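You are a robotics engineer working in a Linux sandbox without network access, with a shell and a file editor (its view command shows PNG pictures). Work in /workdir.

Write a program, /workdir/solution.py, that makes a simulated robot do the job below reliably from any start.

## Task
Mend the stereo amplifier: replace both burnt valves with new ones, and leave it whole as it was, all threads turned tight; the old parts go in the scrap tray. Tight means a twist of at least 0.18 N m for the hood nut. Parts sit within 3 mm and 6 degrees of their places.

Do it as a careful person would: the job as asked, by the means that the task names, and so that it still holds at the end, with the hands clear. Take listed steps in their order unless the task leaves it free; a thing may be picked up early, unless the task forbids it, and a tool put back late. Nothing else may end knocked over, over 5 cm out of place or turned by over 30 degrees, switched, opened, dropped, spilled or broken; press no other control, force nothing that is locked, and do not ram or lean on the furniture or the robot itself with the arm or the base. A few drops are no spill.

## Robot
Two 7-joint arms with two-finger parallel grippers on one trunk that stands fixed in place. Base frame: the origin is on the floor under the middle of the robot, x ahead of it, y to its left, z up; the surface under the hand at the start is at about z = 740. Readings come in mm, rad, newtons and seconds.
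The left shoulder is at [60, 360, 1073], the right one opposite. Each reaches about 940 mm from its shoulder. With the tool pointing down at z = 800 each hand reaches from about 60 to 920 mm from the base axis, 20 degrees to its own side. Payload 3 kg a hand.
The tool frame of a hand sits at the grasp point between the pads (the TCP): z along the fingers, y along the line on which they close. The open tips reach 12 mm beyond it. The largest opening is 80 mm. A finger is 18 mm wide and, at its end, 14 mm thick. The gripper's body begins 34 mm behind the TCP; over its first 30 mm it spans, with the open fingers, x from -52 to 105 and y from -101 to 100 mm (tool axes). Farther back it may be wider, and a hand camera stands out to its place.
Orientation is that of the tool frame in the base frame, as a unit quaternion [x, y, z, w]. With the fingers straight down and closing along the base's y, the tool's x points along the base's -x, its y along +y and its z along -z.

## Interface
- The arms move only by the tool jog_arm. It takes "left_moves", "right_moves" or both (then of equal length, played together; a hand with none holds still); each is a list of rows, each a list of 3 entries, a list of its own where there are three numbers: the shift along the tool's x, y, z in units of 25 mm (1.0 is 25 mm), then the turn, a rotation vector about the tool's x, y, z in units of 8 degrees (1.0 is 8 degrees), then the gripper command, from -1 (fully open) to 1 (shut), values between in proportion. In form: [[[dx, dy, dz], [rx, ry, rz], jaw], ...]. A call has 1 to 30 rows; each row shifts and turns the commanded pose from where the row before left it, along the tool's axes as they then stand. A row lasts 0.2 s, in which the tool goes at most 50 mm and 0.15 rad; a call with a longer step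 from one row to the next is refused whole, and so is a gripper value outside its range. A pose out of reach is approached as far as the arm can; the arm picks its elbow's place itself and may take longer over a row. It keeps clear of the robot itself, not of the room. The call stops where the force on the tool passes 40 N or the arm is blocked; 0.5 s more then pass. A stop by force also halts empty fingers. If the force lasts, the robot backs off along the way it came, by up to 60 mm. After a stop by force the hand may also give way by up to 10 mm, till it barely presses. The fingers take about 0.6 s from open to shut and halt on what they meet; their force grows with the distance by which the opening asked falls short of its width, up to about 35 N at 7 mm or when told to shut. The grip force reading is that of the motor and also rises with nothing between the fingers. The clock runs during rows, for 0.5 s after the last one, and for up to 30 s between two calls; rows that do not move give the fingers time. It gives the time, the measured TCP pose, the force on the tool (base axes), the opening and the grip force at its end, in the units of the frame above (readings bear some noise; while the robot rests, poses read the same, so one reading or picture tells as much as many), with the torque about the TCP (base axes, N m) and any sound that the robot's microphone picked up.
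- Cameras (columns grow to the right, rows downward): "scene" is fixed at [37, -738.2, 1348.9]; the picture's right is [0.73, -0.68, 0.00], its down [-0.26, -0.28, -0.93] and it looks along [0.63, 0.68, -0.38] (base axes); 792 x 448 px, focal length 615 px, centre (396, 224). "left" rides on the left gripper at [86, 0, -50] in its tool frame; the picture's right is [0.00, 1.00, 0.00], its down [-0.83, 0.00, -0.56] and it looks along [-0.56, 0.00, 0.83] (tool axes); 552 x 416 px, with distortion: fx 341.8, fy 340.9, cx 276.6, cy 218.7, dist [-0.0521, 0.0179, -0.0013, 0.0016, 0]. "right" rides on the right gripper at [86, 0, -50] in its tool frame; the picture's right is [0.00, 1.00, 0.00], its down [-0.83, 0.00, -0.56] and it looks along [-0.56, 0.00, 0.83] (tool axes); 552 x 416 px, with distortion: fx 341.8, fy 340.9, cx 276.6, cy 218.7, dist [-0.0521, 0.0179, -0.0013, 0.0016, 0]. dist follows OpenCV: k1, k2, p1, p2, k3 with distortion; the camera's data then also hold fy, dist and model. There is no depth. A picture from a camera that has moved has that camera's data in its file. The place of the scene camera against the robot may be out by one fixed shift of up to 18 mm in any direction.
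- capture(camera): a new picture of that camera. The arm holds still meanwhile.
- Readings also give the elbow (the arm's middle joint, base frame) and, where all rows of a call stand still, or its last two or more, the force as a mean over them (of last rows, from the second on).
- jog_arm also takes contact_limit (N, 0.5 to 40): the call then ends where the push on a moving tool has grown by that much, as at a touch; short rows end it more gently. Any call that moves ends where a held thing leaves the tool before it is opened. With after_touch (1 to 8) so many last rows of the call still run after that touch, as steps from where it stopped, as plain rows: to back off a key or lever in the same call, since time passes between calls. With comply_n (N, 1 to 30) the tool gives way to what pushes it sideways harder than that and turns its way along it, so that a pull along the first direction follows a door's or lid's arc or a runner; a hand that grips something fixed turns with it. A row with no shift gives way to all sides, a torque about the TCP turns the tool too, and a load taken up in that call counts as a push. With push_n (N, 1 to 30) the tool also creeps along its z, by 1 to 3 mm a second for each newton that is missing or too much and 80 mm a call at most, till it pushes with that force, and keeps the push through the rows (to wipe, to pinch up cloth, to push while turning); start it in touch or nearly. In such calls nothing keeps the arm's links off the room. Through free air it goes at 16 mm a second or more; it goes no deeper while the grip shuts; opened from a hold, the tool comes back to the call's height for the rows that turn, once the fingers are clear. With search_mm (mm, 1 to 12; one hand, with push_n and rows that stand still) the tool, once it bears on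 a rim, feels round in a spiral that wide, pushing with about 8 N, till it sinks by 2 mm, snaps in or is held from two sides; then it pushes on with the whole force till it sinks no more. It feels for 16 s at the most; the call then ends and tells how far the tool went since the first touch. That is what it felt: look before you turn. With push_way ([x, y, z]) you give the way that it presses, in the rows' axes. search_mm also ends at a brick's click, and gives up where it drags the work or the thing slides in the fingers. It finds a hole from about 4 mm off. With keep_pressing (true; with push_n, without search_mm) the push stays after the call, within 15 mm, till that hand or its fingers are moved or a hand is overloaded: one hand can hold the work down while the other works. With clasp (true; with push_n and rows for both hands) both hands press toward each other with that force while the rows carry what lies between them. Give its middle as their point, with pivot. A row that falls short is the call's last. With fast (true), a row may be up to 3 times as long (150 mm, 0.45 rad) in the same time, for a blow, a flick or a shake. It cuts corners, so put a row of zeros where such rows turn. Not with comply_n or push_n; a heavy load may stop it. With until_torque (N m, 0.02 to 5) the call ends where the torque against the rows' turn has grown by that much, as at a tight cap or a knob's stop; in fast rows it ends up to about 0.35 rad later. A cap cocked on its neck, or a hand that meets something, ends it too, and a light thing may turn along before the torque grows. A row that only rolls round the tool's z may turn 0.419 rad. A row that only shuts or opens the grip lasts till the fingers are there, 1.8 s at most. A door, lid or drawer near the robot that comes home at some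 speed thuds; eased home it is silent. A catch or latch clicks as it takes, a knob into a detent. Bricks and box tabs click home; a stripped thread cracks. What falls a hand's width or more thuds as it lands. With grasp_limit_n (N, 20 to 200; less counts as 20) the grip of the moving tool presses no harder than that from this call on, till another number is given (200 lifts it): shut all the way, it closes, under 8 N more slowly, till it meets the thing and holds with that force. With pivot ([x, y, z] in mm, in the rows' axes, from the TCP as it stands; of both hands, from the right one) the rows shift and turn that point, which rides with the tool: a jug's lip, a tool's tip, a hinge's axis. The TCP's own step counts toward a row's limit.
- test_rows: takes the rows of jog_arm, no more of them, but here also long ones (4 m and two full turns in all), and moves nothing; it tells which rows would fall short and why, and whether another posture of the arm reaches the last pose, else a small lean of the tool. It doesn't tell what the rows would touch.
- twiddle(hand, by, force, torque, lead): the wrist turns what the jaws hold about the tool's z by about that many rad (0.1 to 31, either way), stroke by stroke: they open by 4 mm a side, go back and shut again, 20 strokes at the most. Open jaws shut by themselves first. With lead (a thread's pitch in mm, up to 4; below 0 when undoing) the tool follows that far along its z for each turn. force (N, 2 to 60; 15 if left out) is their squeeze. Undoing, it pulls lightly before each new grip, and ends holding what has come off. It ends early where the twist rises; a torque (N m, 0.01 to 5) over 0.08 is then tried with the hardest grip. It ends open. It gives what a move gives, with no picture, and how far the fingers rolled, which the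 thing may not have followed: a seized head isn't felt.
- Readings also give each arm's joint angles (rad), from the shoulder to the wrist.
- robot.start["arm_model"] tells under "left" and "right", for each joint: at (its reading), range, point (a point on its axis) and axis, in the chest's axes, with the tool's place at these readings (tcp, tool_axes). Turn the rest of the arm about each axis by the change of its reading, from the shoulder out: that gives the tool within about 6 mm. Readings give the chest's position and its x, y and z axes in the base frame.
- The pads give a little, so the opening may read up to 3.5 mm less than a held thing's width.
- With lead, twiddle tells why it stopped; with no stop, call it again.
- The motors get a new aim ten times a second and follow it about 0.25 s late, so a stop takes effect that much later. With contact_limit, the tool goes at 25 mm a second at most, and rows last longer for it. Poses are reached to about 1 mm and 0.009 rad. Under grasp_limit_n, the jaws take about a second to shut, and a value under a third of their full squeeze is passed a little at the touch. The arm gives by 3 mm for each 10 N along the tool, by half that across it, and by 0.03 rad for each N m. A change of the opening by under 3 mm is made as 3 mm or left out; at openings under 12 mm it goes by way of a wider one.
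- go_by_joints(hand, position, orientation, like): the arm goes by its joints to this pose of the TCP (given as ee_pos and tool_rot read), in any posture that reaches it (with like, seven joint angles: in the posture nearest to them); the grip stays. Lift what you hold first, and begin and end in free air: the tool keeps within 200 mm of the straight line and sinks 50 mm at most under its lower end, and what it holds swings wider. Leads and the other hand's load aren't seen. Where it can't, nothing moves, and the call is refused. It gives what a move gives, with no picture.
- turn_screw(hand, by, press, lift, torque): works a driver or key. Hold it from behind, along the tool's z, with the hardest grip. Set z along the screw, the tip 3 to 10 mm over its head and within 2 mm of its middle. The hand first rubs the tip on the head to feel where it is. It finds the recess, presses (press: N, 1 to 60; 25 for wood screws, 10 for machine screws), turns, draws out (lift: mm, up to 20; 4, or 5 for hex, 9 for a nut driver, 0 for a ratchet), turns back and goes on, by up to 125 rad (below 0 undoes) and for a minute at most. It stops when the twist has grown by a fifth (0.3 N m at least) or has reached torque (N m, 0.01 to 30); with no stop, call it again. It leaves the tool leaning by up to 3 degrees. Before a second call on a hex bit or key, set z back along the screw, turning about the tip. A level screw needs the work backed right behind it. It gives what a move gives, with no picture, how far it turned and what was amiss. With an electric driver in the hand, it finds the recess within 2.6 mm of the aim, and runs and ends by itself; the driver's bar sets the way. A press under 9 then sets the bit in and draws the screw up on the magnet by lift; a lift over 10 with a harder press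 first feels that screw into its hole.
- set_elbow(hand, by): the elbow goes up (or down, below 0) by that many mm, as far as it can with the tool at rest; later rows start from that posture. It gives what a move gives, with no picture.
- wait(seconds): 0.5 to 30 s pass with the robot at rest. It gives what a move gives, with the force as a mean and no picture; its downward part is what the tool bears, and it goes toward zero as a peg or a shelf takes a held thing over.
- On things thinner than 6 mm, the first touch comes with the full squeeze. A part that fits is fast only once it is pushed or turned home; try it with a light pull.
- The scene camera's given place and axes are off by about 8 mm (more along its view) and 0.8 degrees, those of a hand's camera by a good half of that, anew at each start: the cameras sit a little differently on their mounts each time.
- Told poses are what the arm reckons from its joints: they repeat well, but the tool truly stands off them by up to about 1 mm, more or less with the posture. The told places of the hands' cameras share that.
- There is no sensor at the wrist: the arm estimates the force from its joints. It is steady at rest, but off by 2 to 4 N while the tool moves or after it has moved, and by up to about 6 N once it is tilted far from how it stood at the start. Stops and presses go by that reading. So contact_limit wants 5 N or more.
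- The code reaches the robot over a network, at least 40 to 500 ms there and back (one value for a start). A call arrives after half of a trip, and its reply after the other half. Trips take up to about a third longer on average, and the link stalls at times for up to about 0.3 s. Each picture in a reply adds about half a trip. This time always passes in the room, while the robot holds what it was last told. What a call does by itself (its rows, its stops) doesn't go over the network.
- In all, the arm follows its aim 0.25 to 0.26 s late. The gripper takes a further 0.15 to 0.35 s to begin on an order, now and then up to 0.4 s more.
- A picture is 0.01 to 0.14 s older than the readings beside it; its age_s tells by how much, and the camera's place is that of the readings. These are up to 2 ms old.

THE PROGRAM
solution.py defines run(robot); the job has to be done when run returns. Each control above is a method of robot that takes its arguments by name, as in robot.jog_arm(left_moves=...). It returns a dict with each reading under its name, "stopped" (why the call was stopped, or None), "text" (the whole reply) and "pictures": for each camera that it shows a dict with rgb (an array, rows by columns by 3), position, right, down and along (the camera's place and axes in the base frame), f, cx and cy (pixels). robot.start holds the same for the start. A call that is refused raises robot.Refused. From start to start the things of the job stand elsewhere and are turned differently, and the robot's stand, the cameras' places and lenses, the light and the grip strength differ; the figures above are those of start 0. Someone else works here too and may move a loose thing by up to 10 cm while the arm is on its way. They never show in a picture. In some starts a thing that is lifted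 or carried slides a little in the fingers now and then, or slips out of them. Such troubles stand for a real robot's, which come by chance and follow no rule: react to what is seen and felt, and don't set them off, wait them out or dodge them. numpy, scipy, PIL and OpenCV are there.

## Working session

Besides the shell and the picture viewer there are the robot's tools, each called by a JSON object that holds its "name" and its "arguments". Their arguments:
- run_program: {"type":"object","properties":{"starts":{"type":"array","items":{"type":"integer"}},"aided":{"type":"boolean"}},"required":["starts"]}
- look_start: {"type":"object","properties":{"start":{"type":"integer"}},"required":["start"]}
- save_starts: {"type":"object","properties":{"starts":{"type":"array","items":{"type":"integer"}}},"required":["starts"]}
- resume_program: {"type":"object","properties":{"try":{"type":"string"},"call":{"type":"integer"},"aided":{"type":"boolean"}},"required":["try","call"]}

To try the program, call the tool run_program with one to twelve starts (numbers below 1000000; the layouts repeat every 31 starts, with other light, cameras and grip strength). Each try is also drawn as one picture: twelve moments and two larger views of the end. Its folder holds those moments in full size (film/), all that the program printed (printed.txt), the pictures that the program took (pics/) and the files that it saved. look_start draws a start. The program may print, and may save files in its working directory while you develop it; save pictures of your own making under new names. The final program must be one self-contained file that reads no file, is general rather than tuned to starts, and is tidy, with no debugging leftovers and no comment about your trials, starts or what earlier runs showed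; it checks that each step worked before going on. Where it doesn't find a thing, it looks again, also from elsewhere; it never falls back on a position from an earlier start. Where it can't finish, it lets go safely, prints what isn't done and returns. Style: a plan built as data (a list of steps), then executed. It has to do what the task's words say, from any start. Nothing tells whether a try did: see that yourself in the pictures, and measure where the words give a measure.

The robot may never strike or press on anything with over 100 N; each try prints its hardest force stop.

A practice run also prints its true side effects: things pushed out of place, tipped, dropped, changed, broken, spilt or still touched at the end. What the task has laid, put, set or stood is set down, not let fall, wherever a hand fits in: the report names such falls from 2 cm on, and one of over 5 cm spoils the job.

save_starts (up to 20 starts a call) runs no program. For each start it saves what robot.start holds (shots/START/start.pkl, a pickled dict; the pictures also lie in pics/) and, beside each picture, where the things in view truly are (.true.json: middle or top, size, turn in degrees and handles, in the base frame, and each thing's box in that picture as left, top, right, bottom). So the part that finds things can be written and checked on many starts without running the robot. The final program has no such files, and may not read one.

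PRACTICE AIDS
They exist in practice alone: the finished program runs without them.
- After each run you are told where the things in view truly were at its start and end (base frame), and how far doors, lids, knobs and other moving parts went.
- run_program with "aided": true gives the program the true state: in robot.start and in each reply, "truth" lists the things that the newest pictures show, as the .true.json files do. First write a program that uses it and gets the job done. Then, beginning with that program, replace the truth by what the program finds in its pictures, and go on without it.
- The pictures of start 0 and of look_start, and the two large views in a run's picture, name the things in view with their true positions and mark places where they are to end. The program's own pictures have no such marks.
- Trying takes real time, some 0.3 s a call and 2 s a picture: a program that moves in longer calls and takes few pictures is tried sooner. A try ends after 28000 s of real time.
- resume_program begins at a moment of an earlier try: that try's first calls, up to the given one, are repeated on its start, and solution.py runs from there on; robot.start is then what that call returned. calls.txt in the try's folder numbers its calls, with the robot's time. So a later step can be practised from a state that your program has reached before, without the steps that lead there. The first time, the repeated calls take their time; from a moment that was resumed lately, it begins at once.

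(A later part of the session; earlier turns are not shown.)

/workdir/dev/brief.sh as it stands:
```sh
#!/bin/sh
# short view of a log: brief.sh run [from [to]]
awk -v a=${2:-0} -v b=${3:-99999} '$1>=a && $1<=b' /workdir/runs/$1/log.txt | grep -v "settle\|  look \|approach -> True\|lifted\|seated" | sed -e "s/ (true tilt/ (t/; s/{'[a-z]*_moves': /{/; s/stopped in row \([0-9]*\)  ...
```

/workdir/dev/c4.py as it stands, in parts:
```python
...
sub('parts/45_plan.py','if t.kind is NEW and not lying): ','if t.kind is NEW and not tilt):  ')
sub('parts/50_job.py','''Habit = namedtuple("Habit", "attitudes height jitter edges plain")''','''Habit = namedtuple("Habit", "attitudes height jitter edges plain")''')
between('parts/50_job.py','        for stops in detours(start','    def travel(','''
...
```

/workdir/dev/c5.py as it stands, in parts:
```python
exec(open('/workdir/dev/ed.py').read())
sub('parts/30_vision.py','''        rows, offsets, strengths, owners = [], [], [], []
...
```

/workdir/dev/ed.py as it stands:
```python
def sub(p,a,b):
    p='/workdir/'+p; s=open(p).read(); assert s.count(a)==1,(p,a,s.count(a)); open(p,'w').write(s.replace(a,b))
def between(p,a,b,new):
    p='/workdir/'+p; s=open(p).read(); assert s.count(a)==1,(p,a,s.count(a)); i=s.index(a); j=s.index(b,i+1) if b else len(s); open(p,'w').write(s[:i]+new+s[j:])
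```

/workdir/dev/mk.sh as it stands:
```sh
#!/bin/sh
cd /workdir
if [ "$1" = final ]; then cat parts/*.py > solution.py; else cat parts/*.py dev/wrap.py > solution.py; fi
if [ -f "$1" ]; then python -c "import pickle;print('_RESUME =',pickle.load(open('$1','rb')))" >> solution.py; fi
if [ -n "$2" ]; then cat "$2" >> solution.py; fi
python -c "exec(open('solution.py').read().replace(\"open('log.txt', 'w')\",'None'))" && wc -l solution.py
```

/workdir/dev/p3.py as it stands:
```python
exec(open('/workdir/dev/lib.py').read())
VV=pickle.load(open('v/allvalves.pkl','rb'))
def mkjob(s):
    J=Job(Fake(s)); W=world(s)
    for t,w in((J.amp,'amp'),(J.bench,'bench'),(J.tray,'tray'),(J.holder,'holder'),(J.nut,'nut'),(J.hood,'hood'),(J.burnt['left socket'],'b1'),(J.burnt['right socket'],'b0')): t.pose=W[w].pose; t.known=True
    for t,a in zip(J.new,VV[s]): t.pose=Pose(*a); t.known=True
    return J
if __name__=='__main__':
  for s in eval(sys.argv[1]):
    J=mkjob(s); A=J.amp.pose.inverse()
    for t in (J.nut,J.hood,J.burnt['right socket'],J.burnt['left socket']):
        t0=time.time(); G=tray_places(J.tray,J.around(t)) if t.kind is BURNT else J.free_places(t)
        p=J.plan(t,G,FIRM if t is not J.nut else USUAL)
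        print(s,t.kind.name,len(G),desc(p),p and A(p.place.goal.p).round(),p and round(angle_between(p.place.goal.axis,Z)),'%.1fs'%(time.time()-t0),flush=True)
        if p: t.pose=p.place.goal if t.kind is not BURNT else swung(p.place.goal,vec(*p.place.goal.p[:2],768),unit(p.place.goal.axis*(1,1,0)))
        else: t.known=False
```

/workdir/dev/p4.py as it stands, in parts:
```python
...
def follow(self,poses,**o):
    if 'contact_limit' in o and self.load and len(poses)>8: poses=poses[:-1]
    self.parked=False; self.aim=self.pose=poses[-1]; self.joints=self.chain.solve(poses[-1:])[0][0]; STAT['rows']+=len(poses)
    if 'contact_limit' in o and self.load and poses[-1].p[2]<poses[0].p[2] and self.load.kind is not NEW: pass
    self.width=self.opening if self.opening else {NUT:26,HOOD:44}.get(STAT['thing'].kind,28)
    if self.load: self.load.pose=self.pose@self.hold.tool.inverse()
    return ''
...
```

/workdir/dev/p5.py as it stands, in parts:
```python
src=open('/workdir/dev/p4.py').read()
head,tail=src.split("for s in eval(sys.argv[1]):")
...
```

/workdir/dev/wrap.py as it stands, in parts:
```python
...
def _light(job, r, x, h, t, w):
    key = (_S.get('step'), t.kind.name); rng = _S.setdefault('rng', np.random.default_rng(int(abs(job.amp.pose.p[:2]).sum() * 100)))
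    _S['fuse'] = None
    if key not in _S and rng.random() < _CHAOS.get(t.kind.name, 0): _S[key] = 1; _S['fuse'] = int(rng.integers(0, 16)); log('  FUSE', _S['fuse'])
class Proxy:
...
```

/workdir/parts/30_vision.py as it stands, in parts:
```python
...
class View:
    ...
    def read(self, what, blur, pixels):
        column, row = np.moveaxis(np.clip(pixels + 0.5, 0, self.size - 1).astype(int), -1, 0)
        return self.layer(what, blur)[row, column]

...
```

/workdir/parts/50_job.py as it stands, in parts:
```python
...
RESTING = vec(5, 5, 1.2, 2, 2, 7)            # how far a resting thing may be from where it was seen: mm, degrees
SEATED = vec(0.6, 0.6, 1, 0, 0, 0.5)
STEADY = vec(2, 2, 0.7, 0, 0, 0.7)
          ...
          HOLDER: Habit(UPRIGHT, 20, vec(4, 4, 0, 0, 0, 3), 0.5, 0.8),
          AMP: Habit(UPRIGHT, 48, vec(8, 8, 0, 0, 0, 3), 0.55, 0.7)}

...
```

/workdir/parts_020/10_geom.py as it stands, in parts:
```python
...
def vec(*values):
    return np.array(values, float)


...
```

View /workdir/v/a.png

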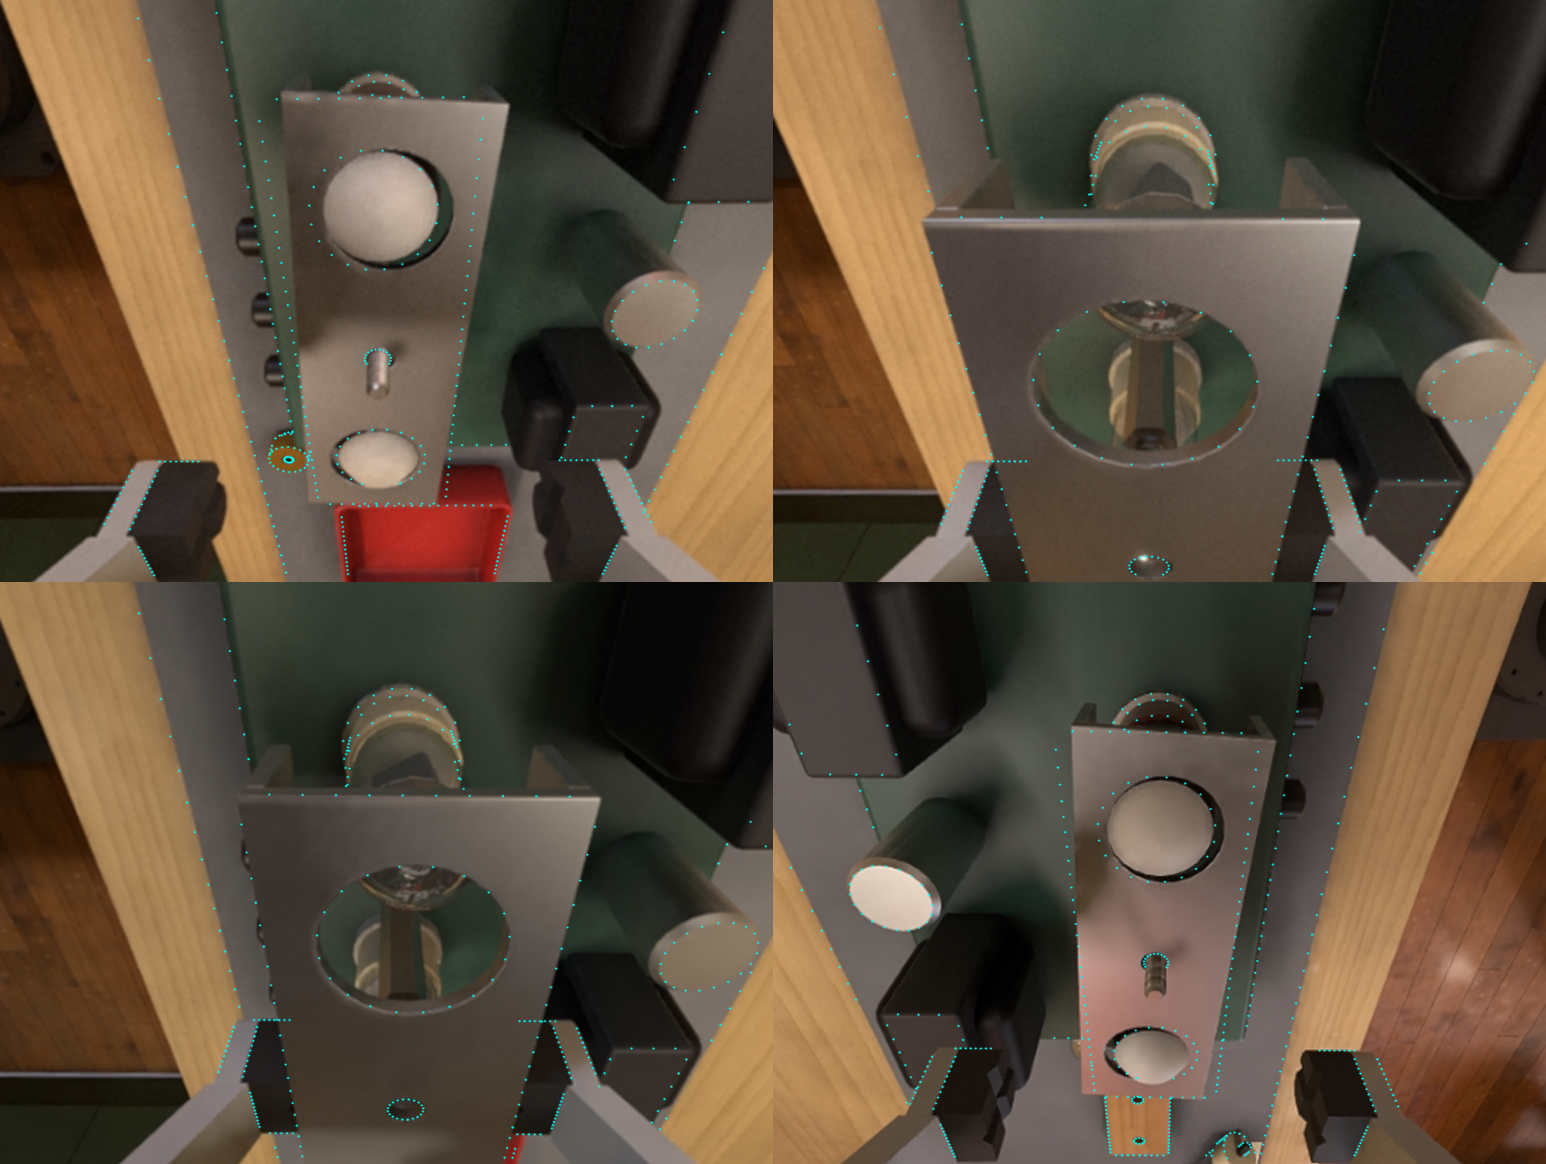

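```bash
cd /workdir; cat > dev/c6.py <<'E'
exec(open('/workdir/dev/ed.py').read())
sub('parts/50_job.py','vec(8, 8, 0, 0, 0, 3), 0.55, 0.7)','vec(8, 8, 0, 0, 0, 3), 0.38, 0.65)')
sub('parts/50_job.py','SEATED = vec(0.6, 0.6, 1, 0, 0, 0.5)','SEATED = vec(0.6, 0.6, 1, 0, 0, 2)')
sub('dev/p4.py','''    self.parked=False; self.aim''','''    if self.load and len(poses)>3 and not o and abs(poses[-1].p[:2]-poses[0].p[:2]).max()>50: OUT.append('z'+'-'.join('%d'%(a.p[2]-748) for a in poses[::max(len(poses)//5,1)]))
    self.parked=False; self.aim''')
E
python dev/c6.py; export OMP_NUM_THREADS=1; (python dev/p4.py '[0,3,18]' > v/o1.txt 2>&1 & python dev/p4.py '[8,14,20]' > v/o2.txt 2>&1; wait); cat v/o1.txt v/o2.txt
```

```text
0 1146 62s nut:l0/0.1 >[-65, 192]1.7 z184-184-184-101-45 hoo:l0/1.3 >[-65, 368]3.9 z170-170-170-170-119-44 bur:r45/0.5 >[25, -269]2.8 z144-144-144-144-73-73 bur:r30/0.9 >[-11, -290]5.1 z177-280-280-280-151-99 new:l-90/0.9 >[-65, -160]8.1 z88-220-220-220-220-48 new:r55/2.0 z89-170-170-170-170-138 new:l90/1.3 >[79, 368]5.5 z60-58-56-54-52-50-48-48 new:l45/1.6 z62-62-130-130-130-130-130 hoo:l0/0.9 z57-57-113-170-170-142 nut:l0/0.1 z59-87-142-170-170-170-170
3 1027 46s nut:r0/0.1 >[159, -192]0.7 z177-163-148-134-120-95-45 hoo:r0/1.3 >[175, -336]3.1 z170-170-170-170-119-44 bur:r45/0.6 >[24, -304]2.2 z144-144-144-144-120-73 bur:l30/0.7 >[29, -244]3.1 z171-220-220-220-193-86 new:l45/2.5 z88-220-220-220-220-146 new:l75/6.2 >[-65, 368]8.8 z95-120-120-120-56-56 new:l45/1.0 z62-62-170-170-170-170 hoo:r0/0.9 z57-85-170-170-170-170 nut:r0/0.1 z87-170-170-170-170
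18 1068 64s nut:r0/0.1 >[175, -176]0.9 z177-163-148-134-120-95-45 hoo:r0/1.3 >[175, -320]3.3 z170-170-170-170-119-44 bur:r45/0.8 >[24, -304]2.3 z144-144-144-144-120-73 bur:r30/1.9 >[24, -256]3.8 z192-280-280-280-280-107 new:r90/0.4 >[-65, 368]3.0 new:r45/0.7 z62-167-220-220-220-147 new:r-105/4.1 >[-65, 352]7.1 z92-120-120-120-73-50 cal left 2 new:l45/0.8 z62-62-170-170-170 hoo:r0/1.1 z57-85-170-170-170-142 nut:r0/0.3 z87-170-170-170-170
8 991 67s nut:r0/0.1 >[143, -368]1.7 z184-184-184-184-101-45 hoo:r0/1.3 >[143, -256]4.6 z170-170-170-170-170-94-44 bur:r45/0.5 >[21, -316]2.7 z144-144-144-144-82-82 bur:r30/1.0 >[15, -244]4.1 z166-220-220-220-169-93 new:l30/0.5 z103-103-220-220-220-171 new:l90/4.0 >[127, 368]6.6 z62-59-56-53-50-47 new:l45/1.3 z62-62-170-170-170-138 hoo:r0/1.9 z85-170-170-170-170-170 nut:r0/0.6 z59-114-170-170-170-170
14 1010 41s nut:r0/0.1 >[159, -192]0.7 z177-163-148-134-120-95-45 hoo:r0/1.3 >[175, -336]3.1 z170-170-170-170-119-44 bur:r45/0.6 >[24, -304]2.2 z144-144-144-144-120-73 bur:r30/1.6 >[21, -244]3.8 z190-280-280-280-252-89 new:r45/1.2 z53-108-220-220-220 new:l90/0.4 >[111, 224]2.8 new:l45/1.2 z62-170-170-170-170 hoo:r0/0.9 z57-85-170-170-170-170 nut:r0/0.1 z87-170-170-170-170
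20 1226 83s nut:r0/0.2 >[-65, -176]1.8 z182-178-174-170-145-95-45 hoo:l0/1.4 >[-65, 368]4.7 z170-170-170-170-144-44 bur:r45/0.5 >[25, -269]2.8 z144-144-144-144-73-73 bur:r30/1.0 >[61, -302]5.2 z177-280-280-280-151-99 new:l-90/1.2 >[-65, 192]5.3 z92-120-120-120-120-96-49 new:r45/1.0 z88-220-220-220-220-122 new:l-90/5.3 >[-65, 224]8.5 z95-120-120-120-98-55 new:l45/1.4 z59-170-170-170-170 hoo:l0/0.9 z57-57-113-170-170-142 nut:r0/0.1 z87-142-170-170-170-170-170
```

```bash
cd /workdir; sed -i "s/_CHAOS.get(t.kind.name, 0)/_CHAOS.get(_S.get('step'), _CHAOS.get(t.kind.name, 0))/" dev/wrap.py; echo "_CHAOS = {'nut': 0.6, 'burnt valve': 0.5, 'new valve': 0.5, 'hood': 0.8, 'take off the hood and set it aside': 0.3}" > dev/chaos.py; dev/mk.sh x dev/chaos.py
```

```text
1675 solution.py
```

{"name": "run_program", "arguments": {"starts": [1,6,9,11,15,21,24,28], "aided": true}}

```text
start 1: the program ran to its end; ended at 1135 s after 461 calls; force stops 0; side effects: none; picture: runs/021_start1/film.png
truly, at the start (base frame, mm): valve hood middle [654.0, -98.0, 862.0], turned -90.0 degrees; new valve middle [738.0, 219.0, 764.0], turned 84.0 degrees; new valve middle [666.0, 72.0, 777.0], turned 6.0 degrees; hood nut middle [654.0, -98.0, 881.0], turned -90.0 degrees; burnt valve middle [654.0, -56.0, 834.0], turned -90.0 degrees; burnt valve middle [654.0, -140.0, 834.0], turned -90.0 degrees; scrap top [679.0, -378.0, 752.0], turned -90.0 degrees; scrap tray middle [679.0, -378.0, 765.0], turned -90.0 degrees; stereo amplifier middle [682.0, -98.0, 817.0], turned -90.0 degrees; valve holder middle [669.0, 162.0, 758.0], turned -90.0 degrees; kit board middle [709.0, -98.0, 744.0], turned -90.0 degrees
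truly, at the end (base frame, mm): valve hood middle [653.0, -259.0, 758.0], turned 8.0 degrees; new valve middle [654.0, -140.0, 834.0], turned -94.0 degrees; new valve middle [654.0, -56.0, 834.0], turned -163.0 degrees; hood nut middle [813.0, -290.0, 756.0], turned -94.0 degrees; burnt valve middle [688.0, -330.0, 768.0], turned 87.0 degrees; burnt valve middle [677.0, -400.0, 768.0], turned -91.0 degrees; scrap top [679.0, -378.0, 752.0], turned -90.0 degrees
truly, parts that move: teal mailer right front ear turns from 90 (shut) to 0 (open) degrees: -0 at the start, -0 to -0 on the way, -0 at the end; teal mailer front wall turns from 90 (shut) to 0 (open) degrees: 0 at the start, 0 to 0 on the way, 0 at the end
[388] While trying to take off the hood and set it aside: something is in the way of the hood.
[458] While trying to put the right burnt valve in the scrap tray: the burnt valve slipped out of the fingers.
[830] While trying to plug a new valve into the left socket: the new valve slipped out of the fingers.
[969] While trying to put the hood back on: the hood slipped out of the fingers.
[1122] While trying to put the hood back on: no grip on the hood was found.
[1134] Not done: put the hood back on; screw the hood nut on tight; take the hands clear.
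robot 1134 s, real 1758 s, cpu 178 s, 461 calls, 75 looks

start 6: the program ran to its end; ended at 610 s after 226 calls; force stops 0; side effects: none; picture: runs/021_start6/film.png
truly, at the start (base frame, mm): valve hood middle [654.0, -48.0, 862.0], turned -90.0 degrees; new valve middle [599.0, 299.0, 764.0], turned 124.0 degrees; new valve middle [653.0, 141.0, 764.0], turned 177.0 degrees; hood nut middle [654.0, -48.0, 881.0], turned -90.0 degrees; burnt valve middle [654.0, -6.0, 834.0], turned -90.0 degrees; burnt valve middle [654.0, -90.0, 834.0], turned -90.0 degrees; scrap top [679.0, -328.0, 752.0], turned -90.0 degrees; valve holder middle [669.0, 212.0, 758.0], turned -90.0 degrees
truly, at the end (base frame, mm): valve hood middle [770.0, -272.0, 758.0], turned -90.0 degrees; new valve middle [654.0, -6.0, 834.0], turned 71.0 degrees; new valve middle [655.0, -89.0, 834.0], turned -89.0 degrees; hood nut middle [813.0, -240.0, 756.0], turned -92.0 degrees; burnt valve middle [676.0, -289.0, 768.0], turned -91.0 degrees; burnt valve middle [683.0, -346.0, 768.0], turned 88.0 degrees; scrap top [679.0, -328.0, 752.0], turned -90.0 degrees
truly, parts that move: teal mailer right front ear turns from 90 (shut) to 0 (open) degrees: -0 at the start, -0 to -0 on the way, -0 at the end; teal mailer front wall turns from 90 (shut) to 0 (open) degrees: 0 at the start, 0 to 0 on the way, 0 at the end
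[347] While trying to take off the hood and set it aside: the hood slipped out of the fingers.
[591] While trying to put the hood back on: the hood slipped out of the fingers.
[601] While trying to put the hood back on: no grip on the hood was found.
[610] Not done: put the hood back on; screw the hood nut on tight; take the hands clear.
robot 610 s, real 1032 s, cpu 79 s, 226 calls, 34 looks

start 9: the program ran to its end; ended at 684 s after 260 calls; force stops 0; side effects: va burnt0 was dropped, not set down; picture: runs/021_start9/film.png
truly, at the start (base frame, mm): valve hood middle [704.0, 2.0, 862.0], turned -90.0 degrees; new valve middle [738.0, 360.0, 764.0], turned 37.0 degrees; new valve middle [691.0, 167.0, 764.0], turned 154.0 degrees; hood nut middle [704.0, 2.0, 881.0], turned -90.0 degrees; burnt valve middle [704.0, 44.0, 834.0], turned -90.0 degrees; burnt valve middle [704.0, -40.0, 834.0], turned -90.0 degrees; scrap top [729.0, -278.0, 752.0], turned -90.0 degrees; valve holder middle [719.0, 262.0, 758.0], turned -90.0 degrees; scrap tray middle [729.0, -278.0, 765.0], turned -90.0 degrees
truly, at the end (base frame, mm): valve hood middle [847.0, -336.0, 758.0], turned -90.0 degrees; new valve middle [733.0, 366.0, 764.0], turned 123.0 degrees; new valve middle [687.0, 160.0, 763.0], turned -120.0 degrees; hood nut middle [812.0, -276.0, 756.0], turned -27.0 degrees; burnt valve middle [747.0, 6.0, 813.0], turned -151.0 degrees; burnt valve middle [729.0, -269.0, 768.0], turned 3.0 degrees; scrap top [729.0, -278.0, 752.0], turned -90.0 degrees
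truly, parts that move: teal mailer right front ear turns from 90 (shut) to 0 (open) degrees: -0 at the start, -0 to -0 on the way, -0 at the end; teal mailer front wall turns from 90 (shut) to 0 (open) degrees: 0 at the start, 0 to 0 on the way, 0 at the end
[310] While trying to unscrew the hood nut and set it aside: the nut slipped out of the fingers.
[385] While trying to put the right burnt valve in the scrap tray: the burnt valve slipped out of the fingers.
[538] While trying to put the left burnt valve in the scrap tray: the burnt valve slipped out of the fingers.
[615] While trying to put the left burnt valve in the scrap tray: the fingers did not close on the burnt valve.
[652] While trying to put the left burnt valve in the scrap tray: no grip on the burnt valve was found.
[683] Not done: put the left burnt valve in the scrap tray; plug a new valve into the right socket; plug a new valve into the left socke
robot 683 s, real 1168 s, cpu 130 s, 260 calls, 44 looks

start 11: the program ran to its end; ended at 1016 s after 371 calls; force stops 0; side effects: va burnt0 was dropped, not set down; picture: runs/021_start11/film.png
truly, at the start (base frame, mm): valve hood middle [654.0, -48.0, 862.0], turned -90.0 degrees; new valve middle [630.0, 286.0, 764.0], turned 176.0 degrees; new valve middle [714.0, 128.0, 764.0], turned 142.0 degrees; hood nut middle [654.0, -48.0, 881.0], turned -90.0 degrees; burnt valve middle [654.0, -6.0, 834.0], turned -90.0 degrees; burnt valve middle [654.0, -90.0, 834.0], turned -90.0 degrees; scrap top [679.0, -328.0, 752.0], turned -90.0 degrees; valve holder middle [669.0, 212.0, 758.0], turned -90.0 degrees
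truly, at the end (base frame, mm): valve hood middle [653.0, -48.0, 862.0], turned -90.0 degrees; new valve middle [654.0, -6.0, 834.0], turned -33.0 degrees; new valve middle [654.0, -90.0, 834.0], turned -93.0 degrees; hood nut middle [654.0, -48.0, 881.0], turned -111.0 degrees; burnt valve middle [685.0, -316.0, 768.0], turned -100.0 degrees; burnt valve middle [680.0, -349.0, 768.0], turned 85.0 degrees; scrap top [679.0, -328.0, 752.0], turned -90.0 degrees
truly, parts that move: teal mailer front wall turns from 90 (shut) to 0 (open) degrees: 0 at the start, 0 to 0 on the way, 0 at the end
[305] While trying to unscrew the hood nut and set it aside: the nut slipped out of the fingers.
[434] While trying to put the left burnt valve in the scrap tray: the burnt valve slipped out of the fingers.
[479] While trying to plug a new valve into the right socket: the new valve slipped out of the fingers.
[689] While trying to plug a new valve into the left socket: the new valve slipped out of the fingers.
[793] While trying to screw the hood nut on tight: the nut slipped out of the fingers.
[1016] The amplifier is mended.
robot 1016 s, real 1667 s, cpu 131 s, 371 calls, 55 looks

start 15: the program ran to its end; ended at 949 s after 429 calls; force stops 1, the hardest at 40 N; side effects: none; picture: runs/021_start15/film.png
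truly, at the start (base frame, mm): valve hood middle [654.0, -48.0, 862.0], turned -90.0 degrees; new valve middle [743.0, 272.0, 764.0], turned -38.0 degrees; new valve middle [628.0, 142.0, 764.0], turned 110.0 degrees; hood nut middle [654.0, -48.0, 881.0], turned -90.0 degrees; burnt valve middle [654.0, -6.0, 834.0], turned -90.0 degrees; burnt valve middle [654.0, -90.0, 834.0], turned -90.0 degrees; scrap top [679.0, -328.0, 752.0], turned -90.0 degrees; scrap tray middle [679.0, -328.0, 765.0], turned -90.0 degrees; valve holder middle [669.0, 212.0, 758.0], turned -90.0 degrees; stereo amplifier middle [682.0, -48.0, 817.0], turned -90.0 degrees
truly, at the end (base frame, mm): valve hood middle [654.0, -48.0, 862.0], turned -90.0 degrees; new valve middle [654.0, -6.0, 834.0], turned 86.0 degrees; new valve middle [654.0, -90.0, 834.0], turned -73.0 degrees; hood nut middle [699.0, -91.0, 806.0], turned 127.0 degrees; burnt valve middle [680.0, -291.0, 768.0], turned 90.0 degrees; burnt valve middle [682.0, -346.0, 768.0], turned 88.0 degrees; scrap top [679.0, -328.0, 752.0], turned -90.0 degrees
truly, parts that move: teal mailer right front ear turns from 90 (shut) to 0 (open) degrees: -0 at the start, -0 to -0 on the way, -0 at the end; teal mailer front wall turns from 90 (shut) to 0 (open) degrees: 0 at the start, 0 to 0 on the way, 0 at the end
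[294] While trying to unscrew the hood nut and set it aside: the nut slipped out of the fingers.
[417] While trying to put the left burnt valve in the scrap tray: the burnt valve slipped out of the fingers.
[637] While trying to plug a new valve into the right socket: the new valve slipped out of the fingers.
[825] While trying to plug a new valve into the left socket: the new valve slipped out of the fingers.
[942] While trying to screw the hood nut on tight: no grip on the nut was found.
[949] Not done: screw the hood nut on tight; take the hands clear.
robot 949 s, real 1672 s, cpu 177 s, 429 calls, 63 looks

start 21: the program ran to its end; ended at 653 s after 225 calls; force stops 0; side effects: va burnt0 was dropped, not set down; va burnt1 was dropped, not set down; picture: runs/021_start21/film.png
truly, at the start (base frame, mm): valve hood middle [654.0, -48.0, 862.0], turned -90.0 degrees; new valve middle [604.0, 237.0, 764.0], turned -134.0 degrees; new valve middle [649.0, 121.0, 764.0], turned -47.0 degrees; hood nut middle [654.0, -48.0, 881.0], turned -90.0 degrees; burnt valve middle [654.0, -6.0, 834.0], turned -90.0 degrees; burnt valve middle [654.0, -90.0, 834.0], turned -90.0 degrees; scrap top [679.0, -328.0, 752.0], turned -90.0 degrees; valve holder middle [669.0, 212.0, 758.0], turned -90.0 degrees; scrap tray middle [679.0, -328.0, 765.0], turned -90.0 degrees; stereo amplifier middle [682.0, -48.0, 817.0], turned -90.0 degrees; kit board middle [709.0, -48.0, 744.0], turned -90.0 degrees
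truly, at the end (base frame, mm): valve hood middle [829.0, -383.0, 758.0], turned -90.0 degrees; new valve middle [609.0, 231.0, 764.0], turned -49.0 degrees; new valve middle [655.0, 126.0, 764.0], turned 38.0 degrees; hood nut middle [812.0, -240.0, 756.0], turned -95.0 degrees; burnt valve middle [691.0, -99.0, 814.0], turned -33.0 degrees; burnt valve middle [655.0, -318.0, 768.0], turned -31.0 degrees; scrap top [679.0, -328.0, 752.0], turned -90.0 degrees
truly, parts that move: teal mailer right front ear turns from 90 (shut) to 0 (open) degrees: -0 at the start, -0 to -0 on the way, -0 at the end; teal mailer front wall turns from 90 (shut) to 0 (open) degrees: 0 at the start, 0 to 0 on the way, 0 at the end; teal mailer left front ear turns from 90 (shut) to 0 (open) degrees: -0 at the start, -0 to -0 on the way, -0 at the end
[404] While trying to put the right burnt valve in the scrap tray: the burnt valve slipped out of the fingers.
[457] While trying to put the left burnt valve in the scrap tray: the burnt valve slipped out of the fingers.
[514] While trying to put the left burnt valve in the scrap tray: the hand met something on its way to the burnt valve.
[653] Not done: put the left burnt valve in the scrap tray; plug a new valve into the right socket; plug a new valve into the left socke
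robot 653 s, real 1064 s, cpu 135 s, 225 calls, 36 looks

start 24: the program ran to its end; ended at 2983 s after 1631 calls; force stops 0; side effects: va nut on the floor; va burnt1 broken; va burnt0 was dropped, not set down; va burnt1 was dropped, not set down; picture: runs/021_start24/film.png
truly, at the start (base frame, mm): valve hood middle [704.0, 52.0, 862.0], turned -90.0 degrees; new valve middle [737.0, 430.0, 763.0], turned -35.0 degrees; new valve middle [770.0, 248.0, 763.0], turned -168.0 degrees; hood nut middle [704.0, 52.0, 881.0], turned -90.0 degrees; burnt valve middle [704.0, 94.0, 834.0], turned -90.0 degrees; burnt valve middle [704.0, 10.0, 834.0], turned -90.0 degrees; scrap top [729.0, -228.0, 752.0], turned -90.0 degrees; valve holder middle [719.0, 312.0, 758.0], turned -90.0 degrees; stereo amplifier middle [732.0, 52.0, 817.0], turned -90.0 degrees
truly, at the end (base frame, mm): valve hood middle [848.0, -317.0, 758.0], turned -90.0 degrees; new valve middle [729.0, -204.0, 767.0], turned 100.0 degrees; new valve middle [770.0, 248.0, 764.0], turned -168.0 degrees; burnt valve middle [760.0, -131.0, 764.0], turned -93.0 degrees; burnt valve middle [-10420.0, 14645.0, -60000.0], turned 80.0 degrees; scrap top [729.0, -228.0, 752.0], turned -90.0 degrees
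truly, parts that move: teal mailer right front ear turns from 90 (shut) to 0 (open) degrees: -0 at the start, -0 to -0 on the way, -0 at the end; teal mailer front wall turns from 90 (shut) to 0 (open) degrees: 0 at the start, 0 to 0 on the way, 0 at the end; teal mailer left front ear turns from 90 (shut) to 0 (open) degrees: -0 at the start, -0 to -0 on the way, -0 at the end
[318] While trying to unscrew the hood nut and set it aside: the nut slipped out of the fingers.
[385] While trying to put the right burnt valve in the scrap tray: the burnt valve slipped out of the fingers.
[1358] While trying to put the right burnt valve in the scrap tray: the burnt valve is nowhere to be seen.
[2723] While trying to put the right burnt valve in the scrap tray: no grip on the burnt valve was found.
[2923] While trying to put the left burnt valve in the scrap tray: the burnt valve slipped out of the fingers.
[2933] While trying to put the left burnt valve in the scrap tray: no grip on the burnt valve was found.
[2983] Not done: put the left burnt valve in the scrap tray; plug a new valve into the right socket; plug a new valve into the left socke
robot 2983 s, real 4431 s, cpu 320 s, 1631 calls, 350 looks

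start 28: the program ran to its end; ended at 1075 s after 622 calls; force stops 0; side effects: va burnt0 broken; va burnt0 was dropped, not set down; picture: runs/021_start28/film.png
truly, at the start (base frame, mm): valve hood middle [604.0, -48.0, 862.0], turned -90.0 degrees; new valve middle [569.0, 312.0, 764.0], turned -76.0 degrees; new valve middle [677.0, 185.0, 764.0], turned -120.0 degrees; hood nut middle [604.0, -48.0, 881.0], turned -90.0 degrees; burnt valve middle [604.0, -6.0, 834.0], turned -90.0 degrees; burnt valve middle [604.0, -90.0, 834.0], turned -90.0 degrees; scrap top [629.0, -328.0, 752.0], turned -90.0 degrees; valve holder middle [619.0, 212.0, 758.0], turned -90.0 degrees; scrap tray middle [629.0, -328.0, 765.0], turned -90.0 degrees; stereo amplifier middle [632.0, -48.0, 817.0], turned -90.0 degrees
truly, at the end (base frame, mm): valve hood middle [778.0, -384.0, 758.0], turned -90.0 degrees; new valve middle [577.0, 314.0, 764.0], turned 9.0 degrees; new valve middle [684.0, 181.0, 764.0], turned -35.0 degrees; hood nut middle [763.0, -241.0, 756.0], turned -90.0 degrees; burnt valve middle [-10553.0, 12548.0, -60030.0], turned -83.0 degrees; burnt valve middle [631.0, -345.0, 768.0], turned 88.0 degrees; scrap top [629.0, -328.0, 752.0], turned -90.0 degrees
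truly, parts that move: teal mailer right front ear turns from 90 (shut) to 0 (open) degrees: -0 at the start, -0 to -0 on the way, -0 at the end; teal mailer front wall turns from 90 (shut) to 0 (open) degrees: 0 at the start, 0 to 0 on the way, 0 at the end; teal mailer left front ear turns from 90 (shut) to 0 (open) degrees: -0 at the start, -0 to -0 on the way, -0 at the end
[419] While trying to put the left burnt valve in the scrap tray: the burnt valve slipped out of the fingers.
[705] While trying to put the left burnt valve in the scrap tray: the burnt valve is nowhere to be seen.
[1075] Not done: put the left burnt valve in the scrap tray; plug a new valve into the right socket; plug a new valve into the left socke
robot 1075 s, real 1684 s, cpu 121 s, 622 calls, 134 looks
```

```bash
cd /workdir; W=190 dev/brief.sh 021_start1 355 470; echo ....; W=190 dev/brief.sh 021_start1 955 | grep -v "sight 0.0"
```

```text
 355.9 #95 jog_arm {10, 'contact_limit': 8} [653.9 -98.3 866. ] F [ 0.9 -2.6 2. ] w 66.3 | None | 
 359.8 hover right [ 829.7 -433.9 769.2] cost 3.1
 368.9 seen hood [ 830.9 -433.6 790. ] tilt 0.5 yaw -0.2 ERR [0.9 0.4 0. ] (t 1 yaw -90.0) moved 0.7 mm 0.3 deg
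 370.9 hover -> [-0. -0.8 0.3] 0.2 deg
 374.0 #105 jog_arm {12, 'contact_limit': 5} [ 828.9 -434.9 782.4] F [2.2 0. 0.2] w 43.9 | @5 TOUCH
 376.1 review [ 829.7 -433.9 769.2]
 388.4 PRINT While trying to take off the hood and set it aside: something is in the way of the hood.
 388.4 recover
 390.3 hover right [ 829.7 -433.9 769.2] cost 0.8
 400.2 seen hood [ 830.3 -433.3 788.4] tilt 0.1 yaw 0.2 ERR [1.3 0.7 0.4] (t 0 yaw -90.0) moved 0.0 mm 0.1 deg
 402.2 hover -> [-0. 0. -0.] 0.1 deg
 406.6 #124 jog_arm {12, 'contact_limit': 5} [ 829.5 -434.4 762.3] F [1.5 0.4 0.6] w 43.9 | @12 TOUCH
 407.8 release hood [ 829.8 -433.8 759.8] tilt 0.1 yaw 0.2 ERR [0.8 0.2 0.8] (t 0 yaw -90.0) w 43.9
 412.8 seen hood [ 830.5 -433.4 758.7] tilt 0.3 yaw 0.3 ERR [ 1.5 -0.4 0.7] (t 0 yaw -90.0) moved 1.4 mm 0.2 deg
 412.8 STEP put the right burnt valve in the scrap tray #129
 412.8 approach right burnt valve [ 655. -139.7 834.1] tilt 0.0 dir 132 ERR [1. 0.3 0.1] (t 0 yaw -90.0) lean 45 cost 0.5 [ 0. 0. 14.]
 445.3 seen amplifier [682.2 -96.3 817.1] tilt 0.0 yaw 0.6 ERR [0.2 1.7 0.1] (t 0 yaw -90.0) moved 1.4 mm 0.7 deg
 445.3 seen burnt valve [ 654.6 -138.6 834.2] tilt 0.0 dir 137 ERR [0.6 1.4 0.2] (t 0 yaw -90.0) moved 0.1 mm 0.0 deg
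 450.7 #136 jog_arm {10, 'contact_limit': 8} [ 653.4 -139. 848.2] F [ 3. -1.5 3. ] w 49.8 | None | 
 454.2 #138 jog_arm {5} [ 653.1 -138.3 891.9] F [ 2.5 -1.7 1. ] w 27.9 | None | pop 
 454.2 FUSE 4
 454.2 hover right [ 679.4 -353.6 768.7] cost 2.2
 458.3 #141 jog_arm {10} [ 668.2 -224.2 892.7] F [2.7 0. 0.3] w 39.9 | CHAOS: the held thing left the tool | 
 458.3 PRINT While trying to put the right burnt valve in the scrap tray: the burnt valve slipped out of the fingers.
 458.3 recover
 458.3 review [ 680.4 -377.6 766.5]
 469.7 seen tray [ 680.2 -377.4 764.2] tilt 0.0 yaw -0.0 ERR [ 1.2 0.6 -0.8] (t 0 yaw -90.0) moved 0.4 mm 0.1 deg
 469.7 sight 0.70 burnt valve [ 692.8 -196.8 812.5] tilt 92.0 dir 80 ERR [ 1.8 0.2 -0.5] (t 92 yaw -10.0)
 469.7 NOT SEEN burnt valve [ 661.2 -228.9 882.1] tilt 43.1 dir 33 ERR [-29.8 -31.9 69.1] (t 92 yaw -10.0) moved 0.0 mm 0.0 deg
 469.7 FIND burnt valve [ 661.2 -228.9 882.1] tilt 43.1 dir 33 ERR [-29.8 -31.9 69.1] (t 92 yaw -10.0)
....
 959.1 #365 jog_arm {10, 'contact_limit': 8} [ 828.6 -432.7 762.7] F [ 1.6 -1.7 1.3] w 65.9 | None | 
 963.3 FUSE 13
 963.3 hover right [654.9 -97.4 873.5] cost 2.3
 969.4 #370 jog_arm {19} [ 706.2 -199.5 919. ] F [ 2.8 -1.7 -0.1] w 55.9 | CHAOS: the held thing left the tool | 
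 969.4 PRINT While trying to put the hood back on: the hood slipped out of the fingers.
 969.4 recover
 969.4 FIND hood [ 707.4 -199.4 915.1] tilt 0.1 yaw 0.2 ERR [ 54.4 59.6 157.1] (t 180 yaw 8.0)
 980.0 sight 0.69 hood [ 654.7 -259.5 749.9] tilt 5.0 yaw -82.0 ERR [ 1.7 -0.5 -8.1] (t 180 yaw 8.0)
 993.1 sight 0.76 hood [ 649.8 -258.4 750. ] tilt 4.6 yaw -79.8 ERR [-3.2 0.6 -8. ] (t 180 yaw 8.0)
1006.8 sight 0.38 hood [ 585.4 -129.1 756.9] tilt 1.7 yaw 0.4 ERR [-67.6 129.9 -1.1] (t 180 yaw 8.0)
1020.5 sight 0.62 hood [ 683.4 -255.9 754.4] tilt 4.8 yaw -82.5 ERR [30.4 3.1 -3.6] (t 180 yaw 8.0)
1032.2 sight 0.37 hood [ 774.6 -269.1 757.2] tilt 2.5 yaw 61.5 ERR [121.6 -10.1 -0.8] (t 180 yaw 8.0)
1046.6 sight 0.35 hood [ 580. -410.8 754.4] tilt 1.9 yaw 0.3 ERR [ -73. -151.8 -3.6] (t 180 yaw 8.0)
1065.9 sight 0.48 hood [813. 221.1 758.2] tilt 0.2 yaw -0.3 ERR [160. 480.1 0.2] (t 180 yaw 8.0)
1085.7 sight 0.55 hood [ 675.3 -484.7 754.2] tilt 3.6 yaw -88.4 ERR [ 22.3 -225.7 -3.8] (t 180 yaw 8.0)
1099.5 sight 0.56 hood [ 818. -108.1 759.6] tilt 0.4 yaw 0.2 ERR [165. 150.9 1.6] (t 180 yaw 8.0)
1121.7 sight 0.52 hood [637.6 283.6 750.8] tilt 3.4 yaw 90.0 ERR [-15.4 542.6 -7.2] (t 180 yaw 8.0)
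1121.7 seen hood [ 649.8 -258.4 750. ] tilt 4.6 yaw -79.8 ERR [-3.2 0.6 -8. ] (t 180 yaw 8.0) 
1121.7 PRINT While trying to put the hood back on: no grip on the hood was found.
1121.7 recover
1125.8 PRINT While trying to put the hood back on: no grip on the hood was found.
1125.8 recover
1125.8 PRINT While trying to put the hood back on: no grip on the hood was found.
1125.8 recover
1125.8 PRINT While trying to put the hood back on: no grip on the hood was found.
1125.8 STEP let go and take the hands clear #457
1125.8 recover
1134.5 PRINT Not done: put the hood back on; screw the hood nut on tight; take the hands clear.
```

```bash
cd /workdir; W=190 dev/brief.sh 021_start6 340 370;  echo ...; W=190 dev/brief.sh 021_start6 585; for s in 9 11 15 21 24 28; do echo == $s; grep -A3 "CHAOS" runs/021_start$s/log.txt | grep -v "recover\|PRINT\|^--" | cut -c1-150 | sed 's/ F \[.*//'; done
```

```text
 341.5 FUSE 13
 341.5 hover right [ 829.6 -383.9 769.5] cost 3.1
 347.4 #98 jog_arm {19} [ 815.3 -356.1 966.8] F [ 1.4 0.7 -0.6] w 55.7 | CHAOS: the held thing left the tool | thud 
 347.4 PRINT While trying to take off the hood and set it aside: the hood slipped out of the fingers.
 347.4 recover
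 347.4 STEP put the right burnt valve in the scrap tray #98
 347.4 approach right burnt valve [653.5 -90.4 834.4] tilt 0.0 dir 170 ERR [-0.5 -0.4 0.4] (t 0 yaw -90.0) lean 45 cost 0.5 [ 0. 0. 14.]
...
 587.2 FUSE 6
 587.2 hover right [654.1 -48.5 873.6] cost 1.8
 591.2 #215 jog_arm {12} [ 751. -232.2 917.9] F [ 1.3 -0.2 -0.6] w 55.7 | CHAOS: the held thing left the tool | thud 
 591.2 PRINT While trying to put the hood back on: the hood slipped out of the fingers.
 591.2 recover
 591.2 FIND hood [ 750.9 -233.6 915. ] tilt 0.2 yaw 0.4 ERR [-19.1 38.4 157. ] (t 0 yaw -90.0)
 600.6 sight 1.17 hood [ 770.6 -272.7 758.9] tilt 0.5 yaw 0.0 ERR [ 0.6 -0.7 0.9] (t 0 yaw -90.0)
 600.6 seen hood [ 770.6 -272.7 758.9] tilt 0.5 yaw 0.0 ERR [ 0.6 -0.7 0.9] (t 0 yaw -90.0) 
 600.6 PRINT While trying to put the hood back on: no grip on the hood was found.
 600.6 recover
 604.6 PRINT While trying to put the hood back on: no grip on the hood was found.
 604.6 recover
 604.6 PRINT While trying to put the hood back on: no grip on the hood was found.
 604.6 recover
 604.6 PRINT While trying to put the hood back on: no grip on the hood was found.
 604.6 STEP let go and take the hands clear #224
 604.6 recover
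 609.5 PRINT Not done: put the hood back on; screw the hood nut on tight; take the hands clear.
== 9
 309.9    #77 jog_arm {'right_moves': 15} [ 826.  -312.3  945.4]
 309.9 STEP take off the hood and set it aside #77
 385.2    #110 jog_arm {'right_moves': 10} [ 719.1 -155.   893.3]
 385.2  review [ 728.9 -279.4  770.6]
 537.7    #194 jog_arm {'right_moves': 9} [ 704.2   44.3 1025.4]
 537.7  review [ 729.4 -281.1  769.4]
== 11
 304.9    #76 jog_arm {'right_moves': 20} [ 770.5 -190.8  886.2]
 304.9 STEP take off the hood and set it aside #76
 434.2    #137 jog_arm {'right_moves': 19} [ 688.2 -292.6  939.6]
 434.2  review [ 678.3 -328.9  768.4]
 479.0    #157 jog_arm {'right_moves': 11} [616.  252.3 940.6]
 479.0  approach left new valve [714.3 126.4 764. ] tilt 92.0 dir 141 ERR [5.3 4.4 0. ] (true tilt 92 yaw -133.0) lean -90 cost 0.4 [4. 0. 6.]
 689.4    #262 jog_arm {'left_moves': 12} [618.4 227.3 863.3]
 689.4  FIND new valve [595.7 229.7 856.8] tilt 77.5 dir -12 ERR [ 5.7 37.7 92.8] (true tilt 92 yaw 71.0)
 793.4    #324 jog_arm {'right_moves': 7} [ 740.3 -154.5  917. ]
 793.4  FIND nut [ 740.6 -155.   910.4] tilt 0.1 dir 45 ERR [-20.4  20.  104.4] (true tilt 0 yaw -51.0)
== 15
 294.2    #76 jog_arm {'right_moves': 9} [694.4 -98.8 925. ]
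 294.2 STEP take off the hood and set it aside #76
 417.2    #137 jog_arm {'right_moves': 12} [ 670.3 -149.2  967.3]
 417.2  review [ 679.3 -328.8  767.9]
 636.7    #246 jog_arm {'right_moves': 15} [596.9 224.5 966.2]
 636.7  approach left new valve [628.  140.2 763.4] tilt 92.0 dir 110 ERR [ 3.  -0.8 -0.6] (true tilt 92 yaw -171.0) lean -90 cost 0.4 [  0.   0. -20.
 855.5    #368 jog_arm {'left_moves': 9} [752.7 198.4 838. ]
 855.5  FIND new valve [753.8 225.5 822.1] tilt 65.6 dir -91 ERR [ 5.8 -3.5 58.1] (true tilt 92 yaw -7.0)
== 21
 403.6    #122 jog_arm {'right_moves': 16} [ 682.5 -285.6  889.1]
 403.6  review [ 678.3 -328.8  767.6]
 457.1    #142 jog_arm {'right_moves': 14} [ 686.4 -163.3 1026.8]
 457.1  review [ 678.5 -328.4  767.7]
== 24
 318.2    #76 jog_arm {'right_moves': 12} [676.6 -23.7 912.4]
 318.2 STEP take off the hood and set it aside #76
 385.3    #109 jog_arm {'right_moves': 8} [714.2 -72.3 892.3]
 385.3  review [ 730.9 -228.7  768.5]
2923.1    #1596 jog_arm {'right_moves': 18} [ 726.8 -162.5 1028.5]
2923.1  review [ 730.1 -229.1  767.1]
== 28
 419.1    #147 jog_arm {'right_moves': 8} [ 602.8   -5.2 1027.7]
 419.1  review [ 628.  -327.8  767. ]
```

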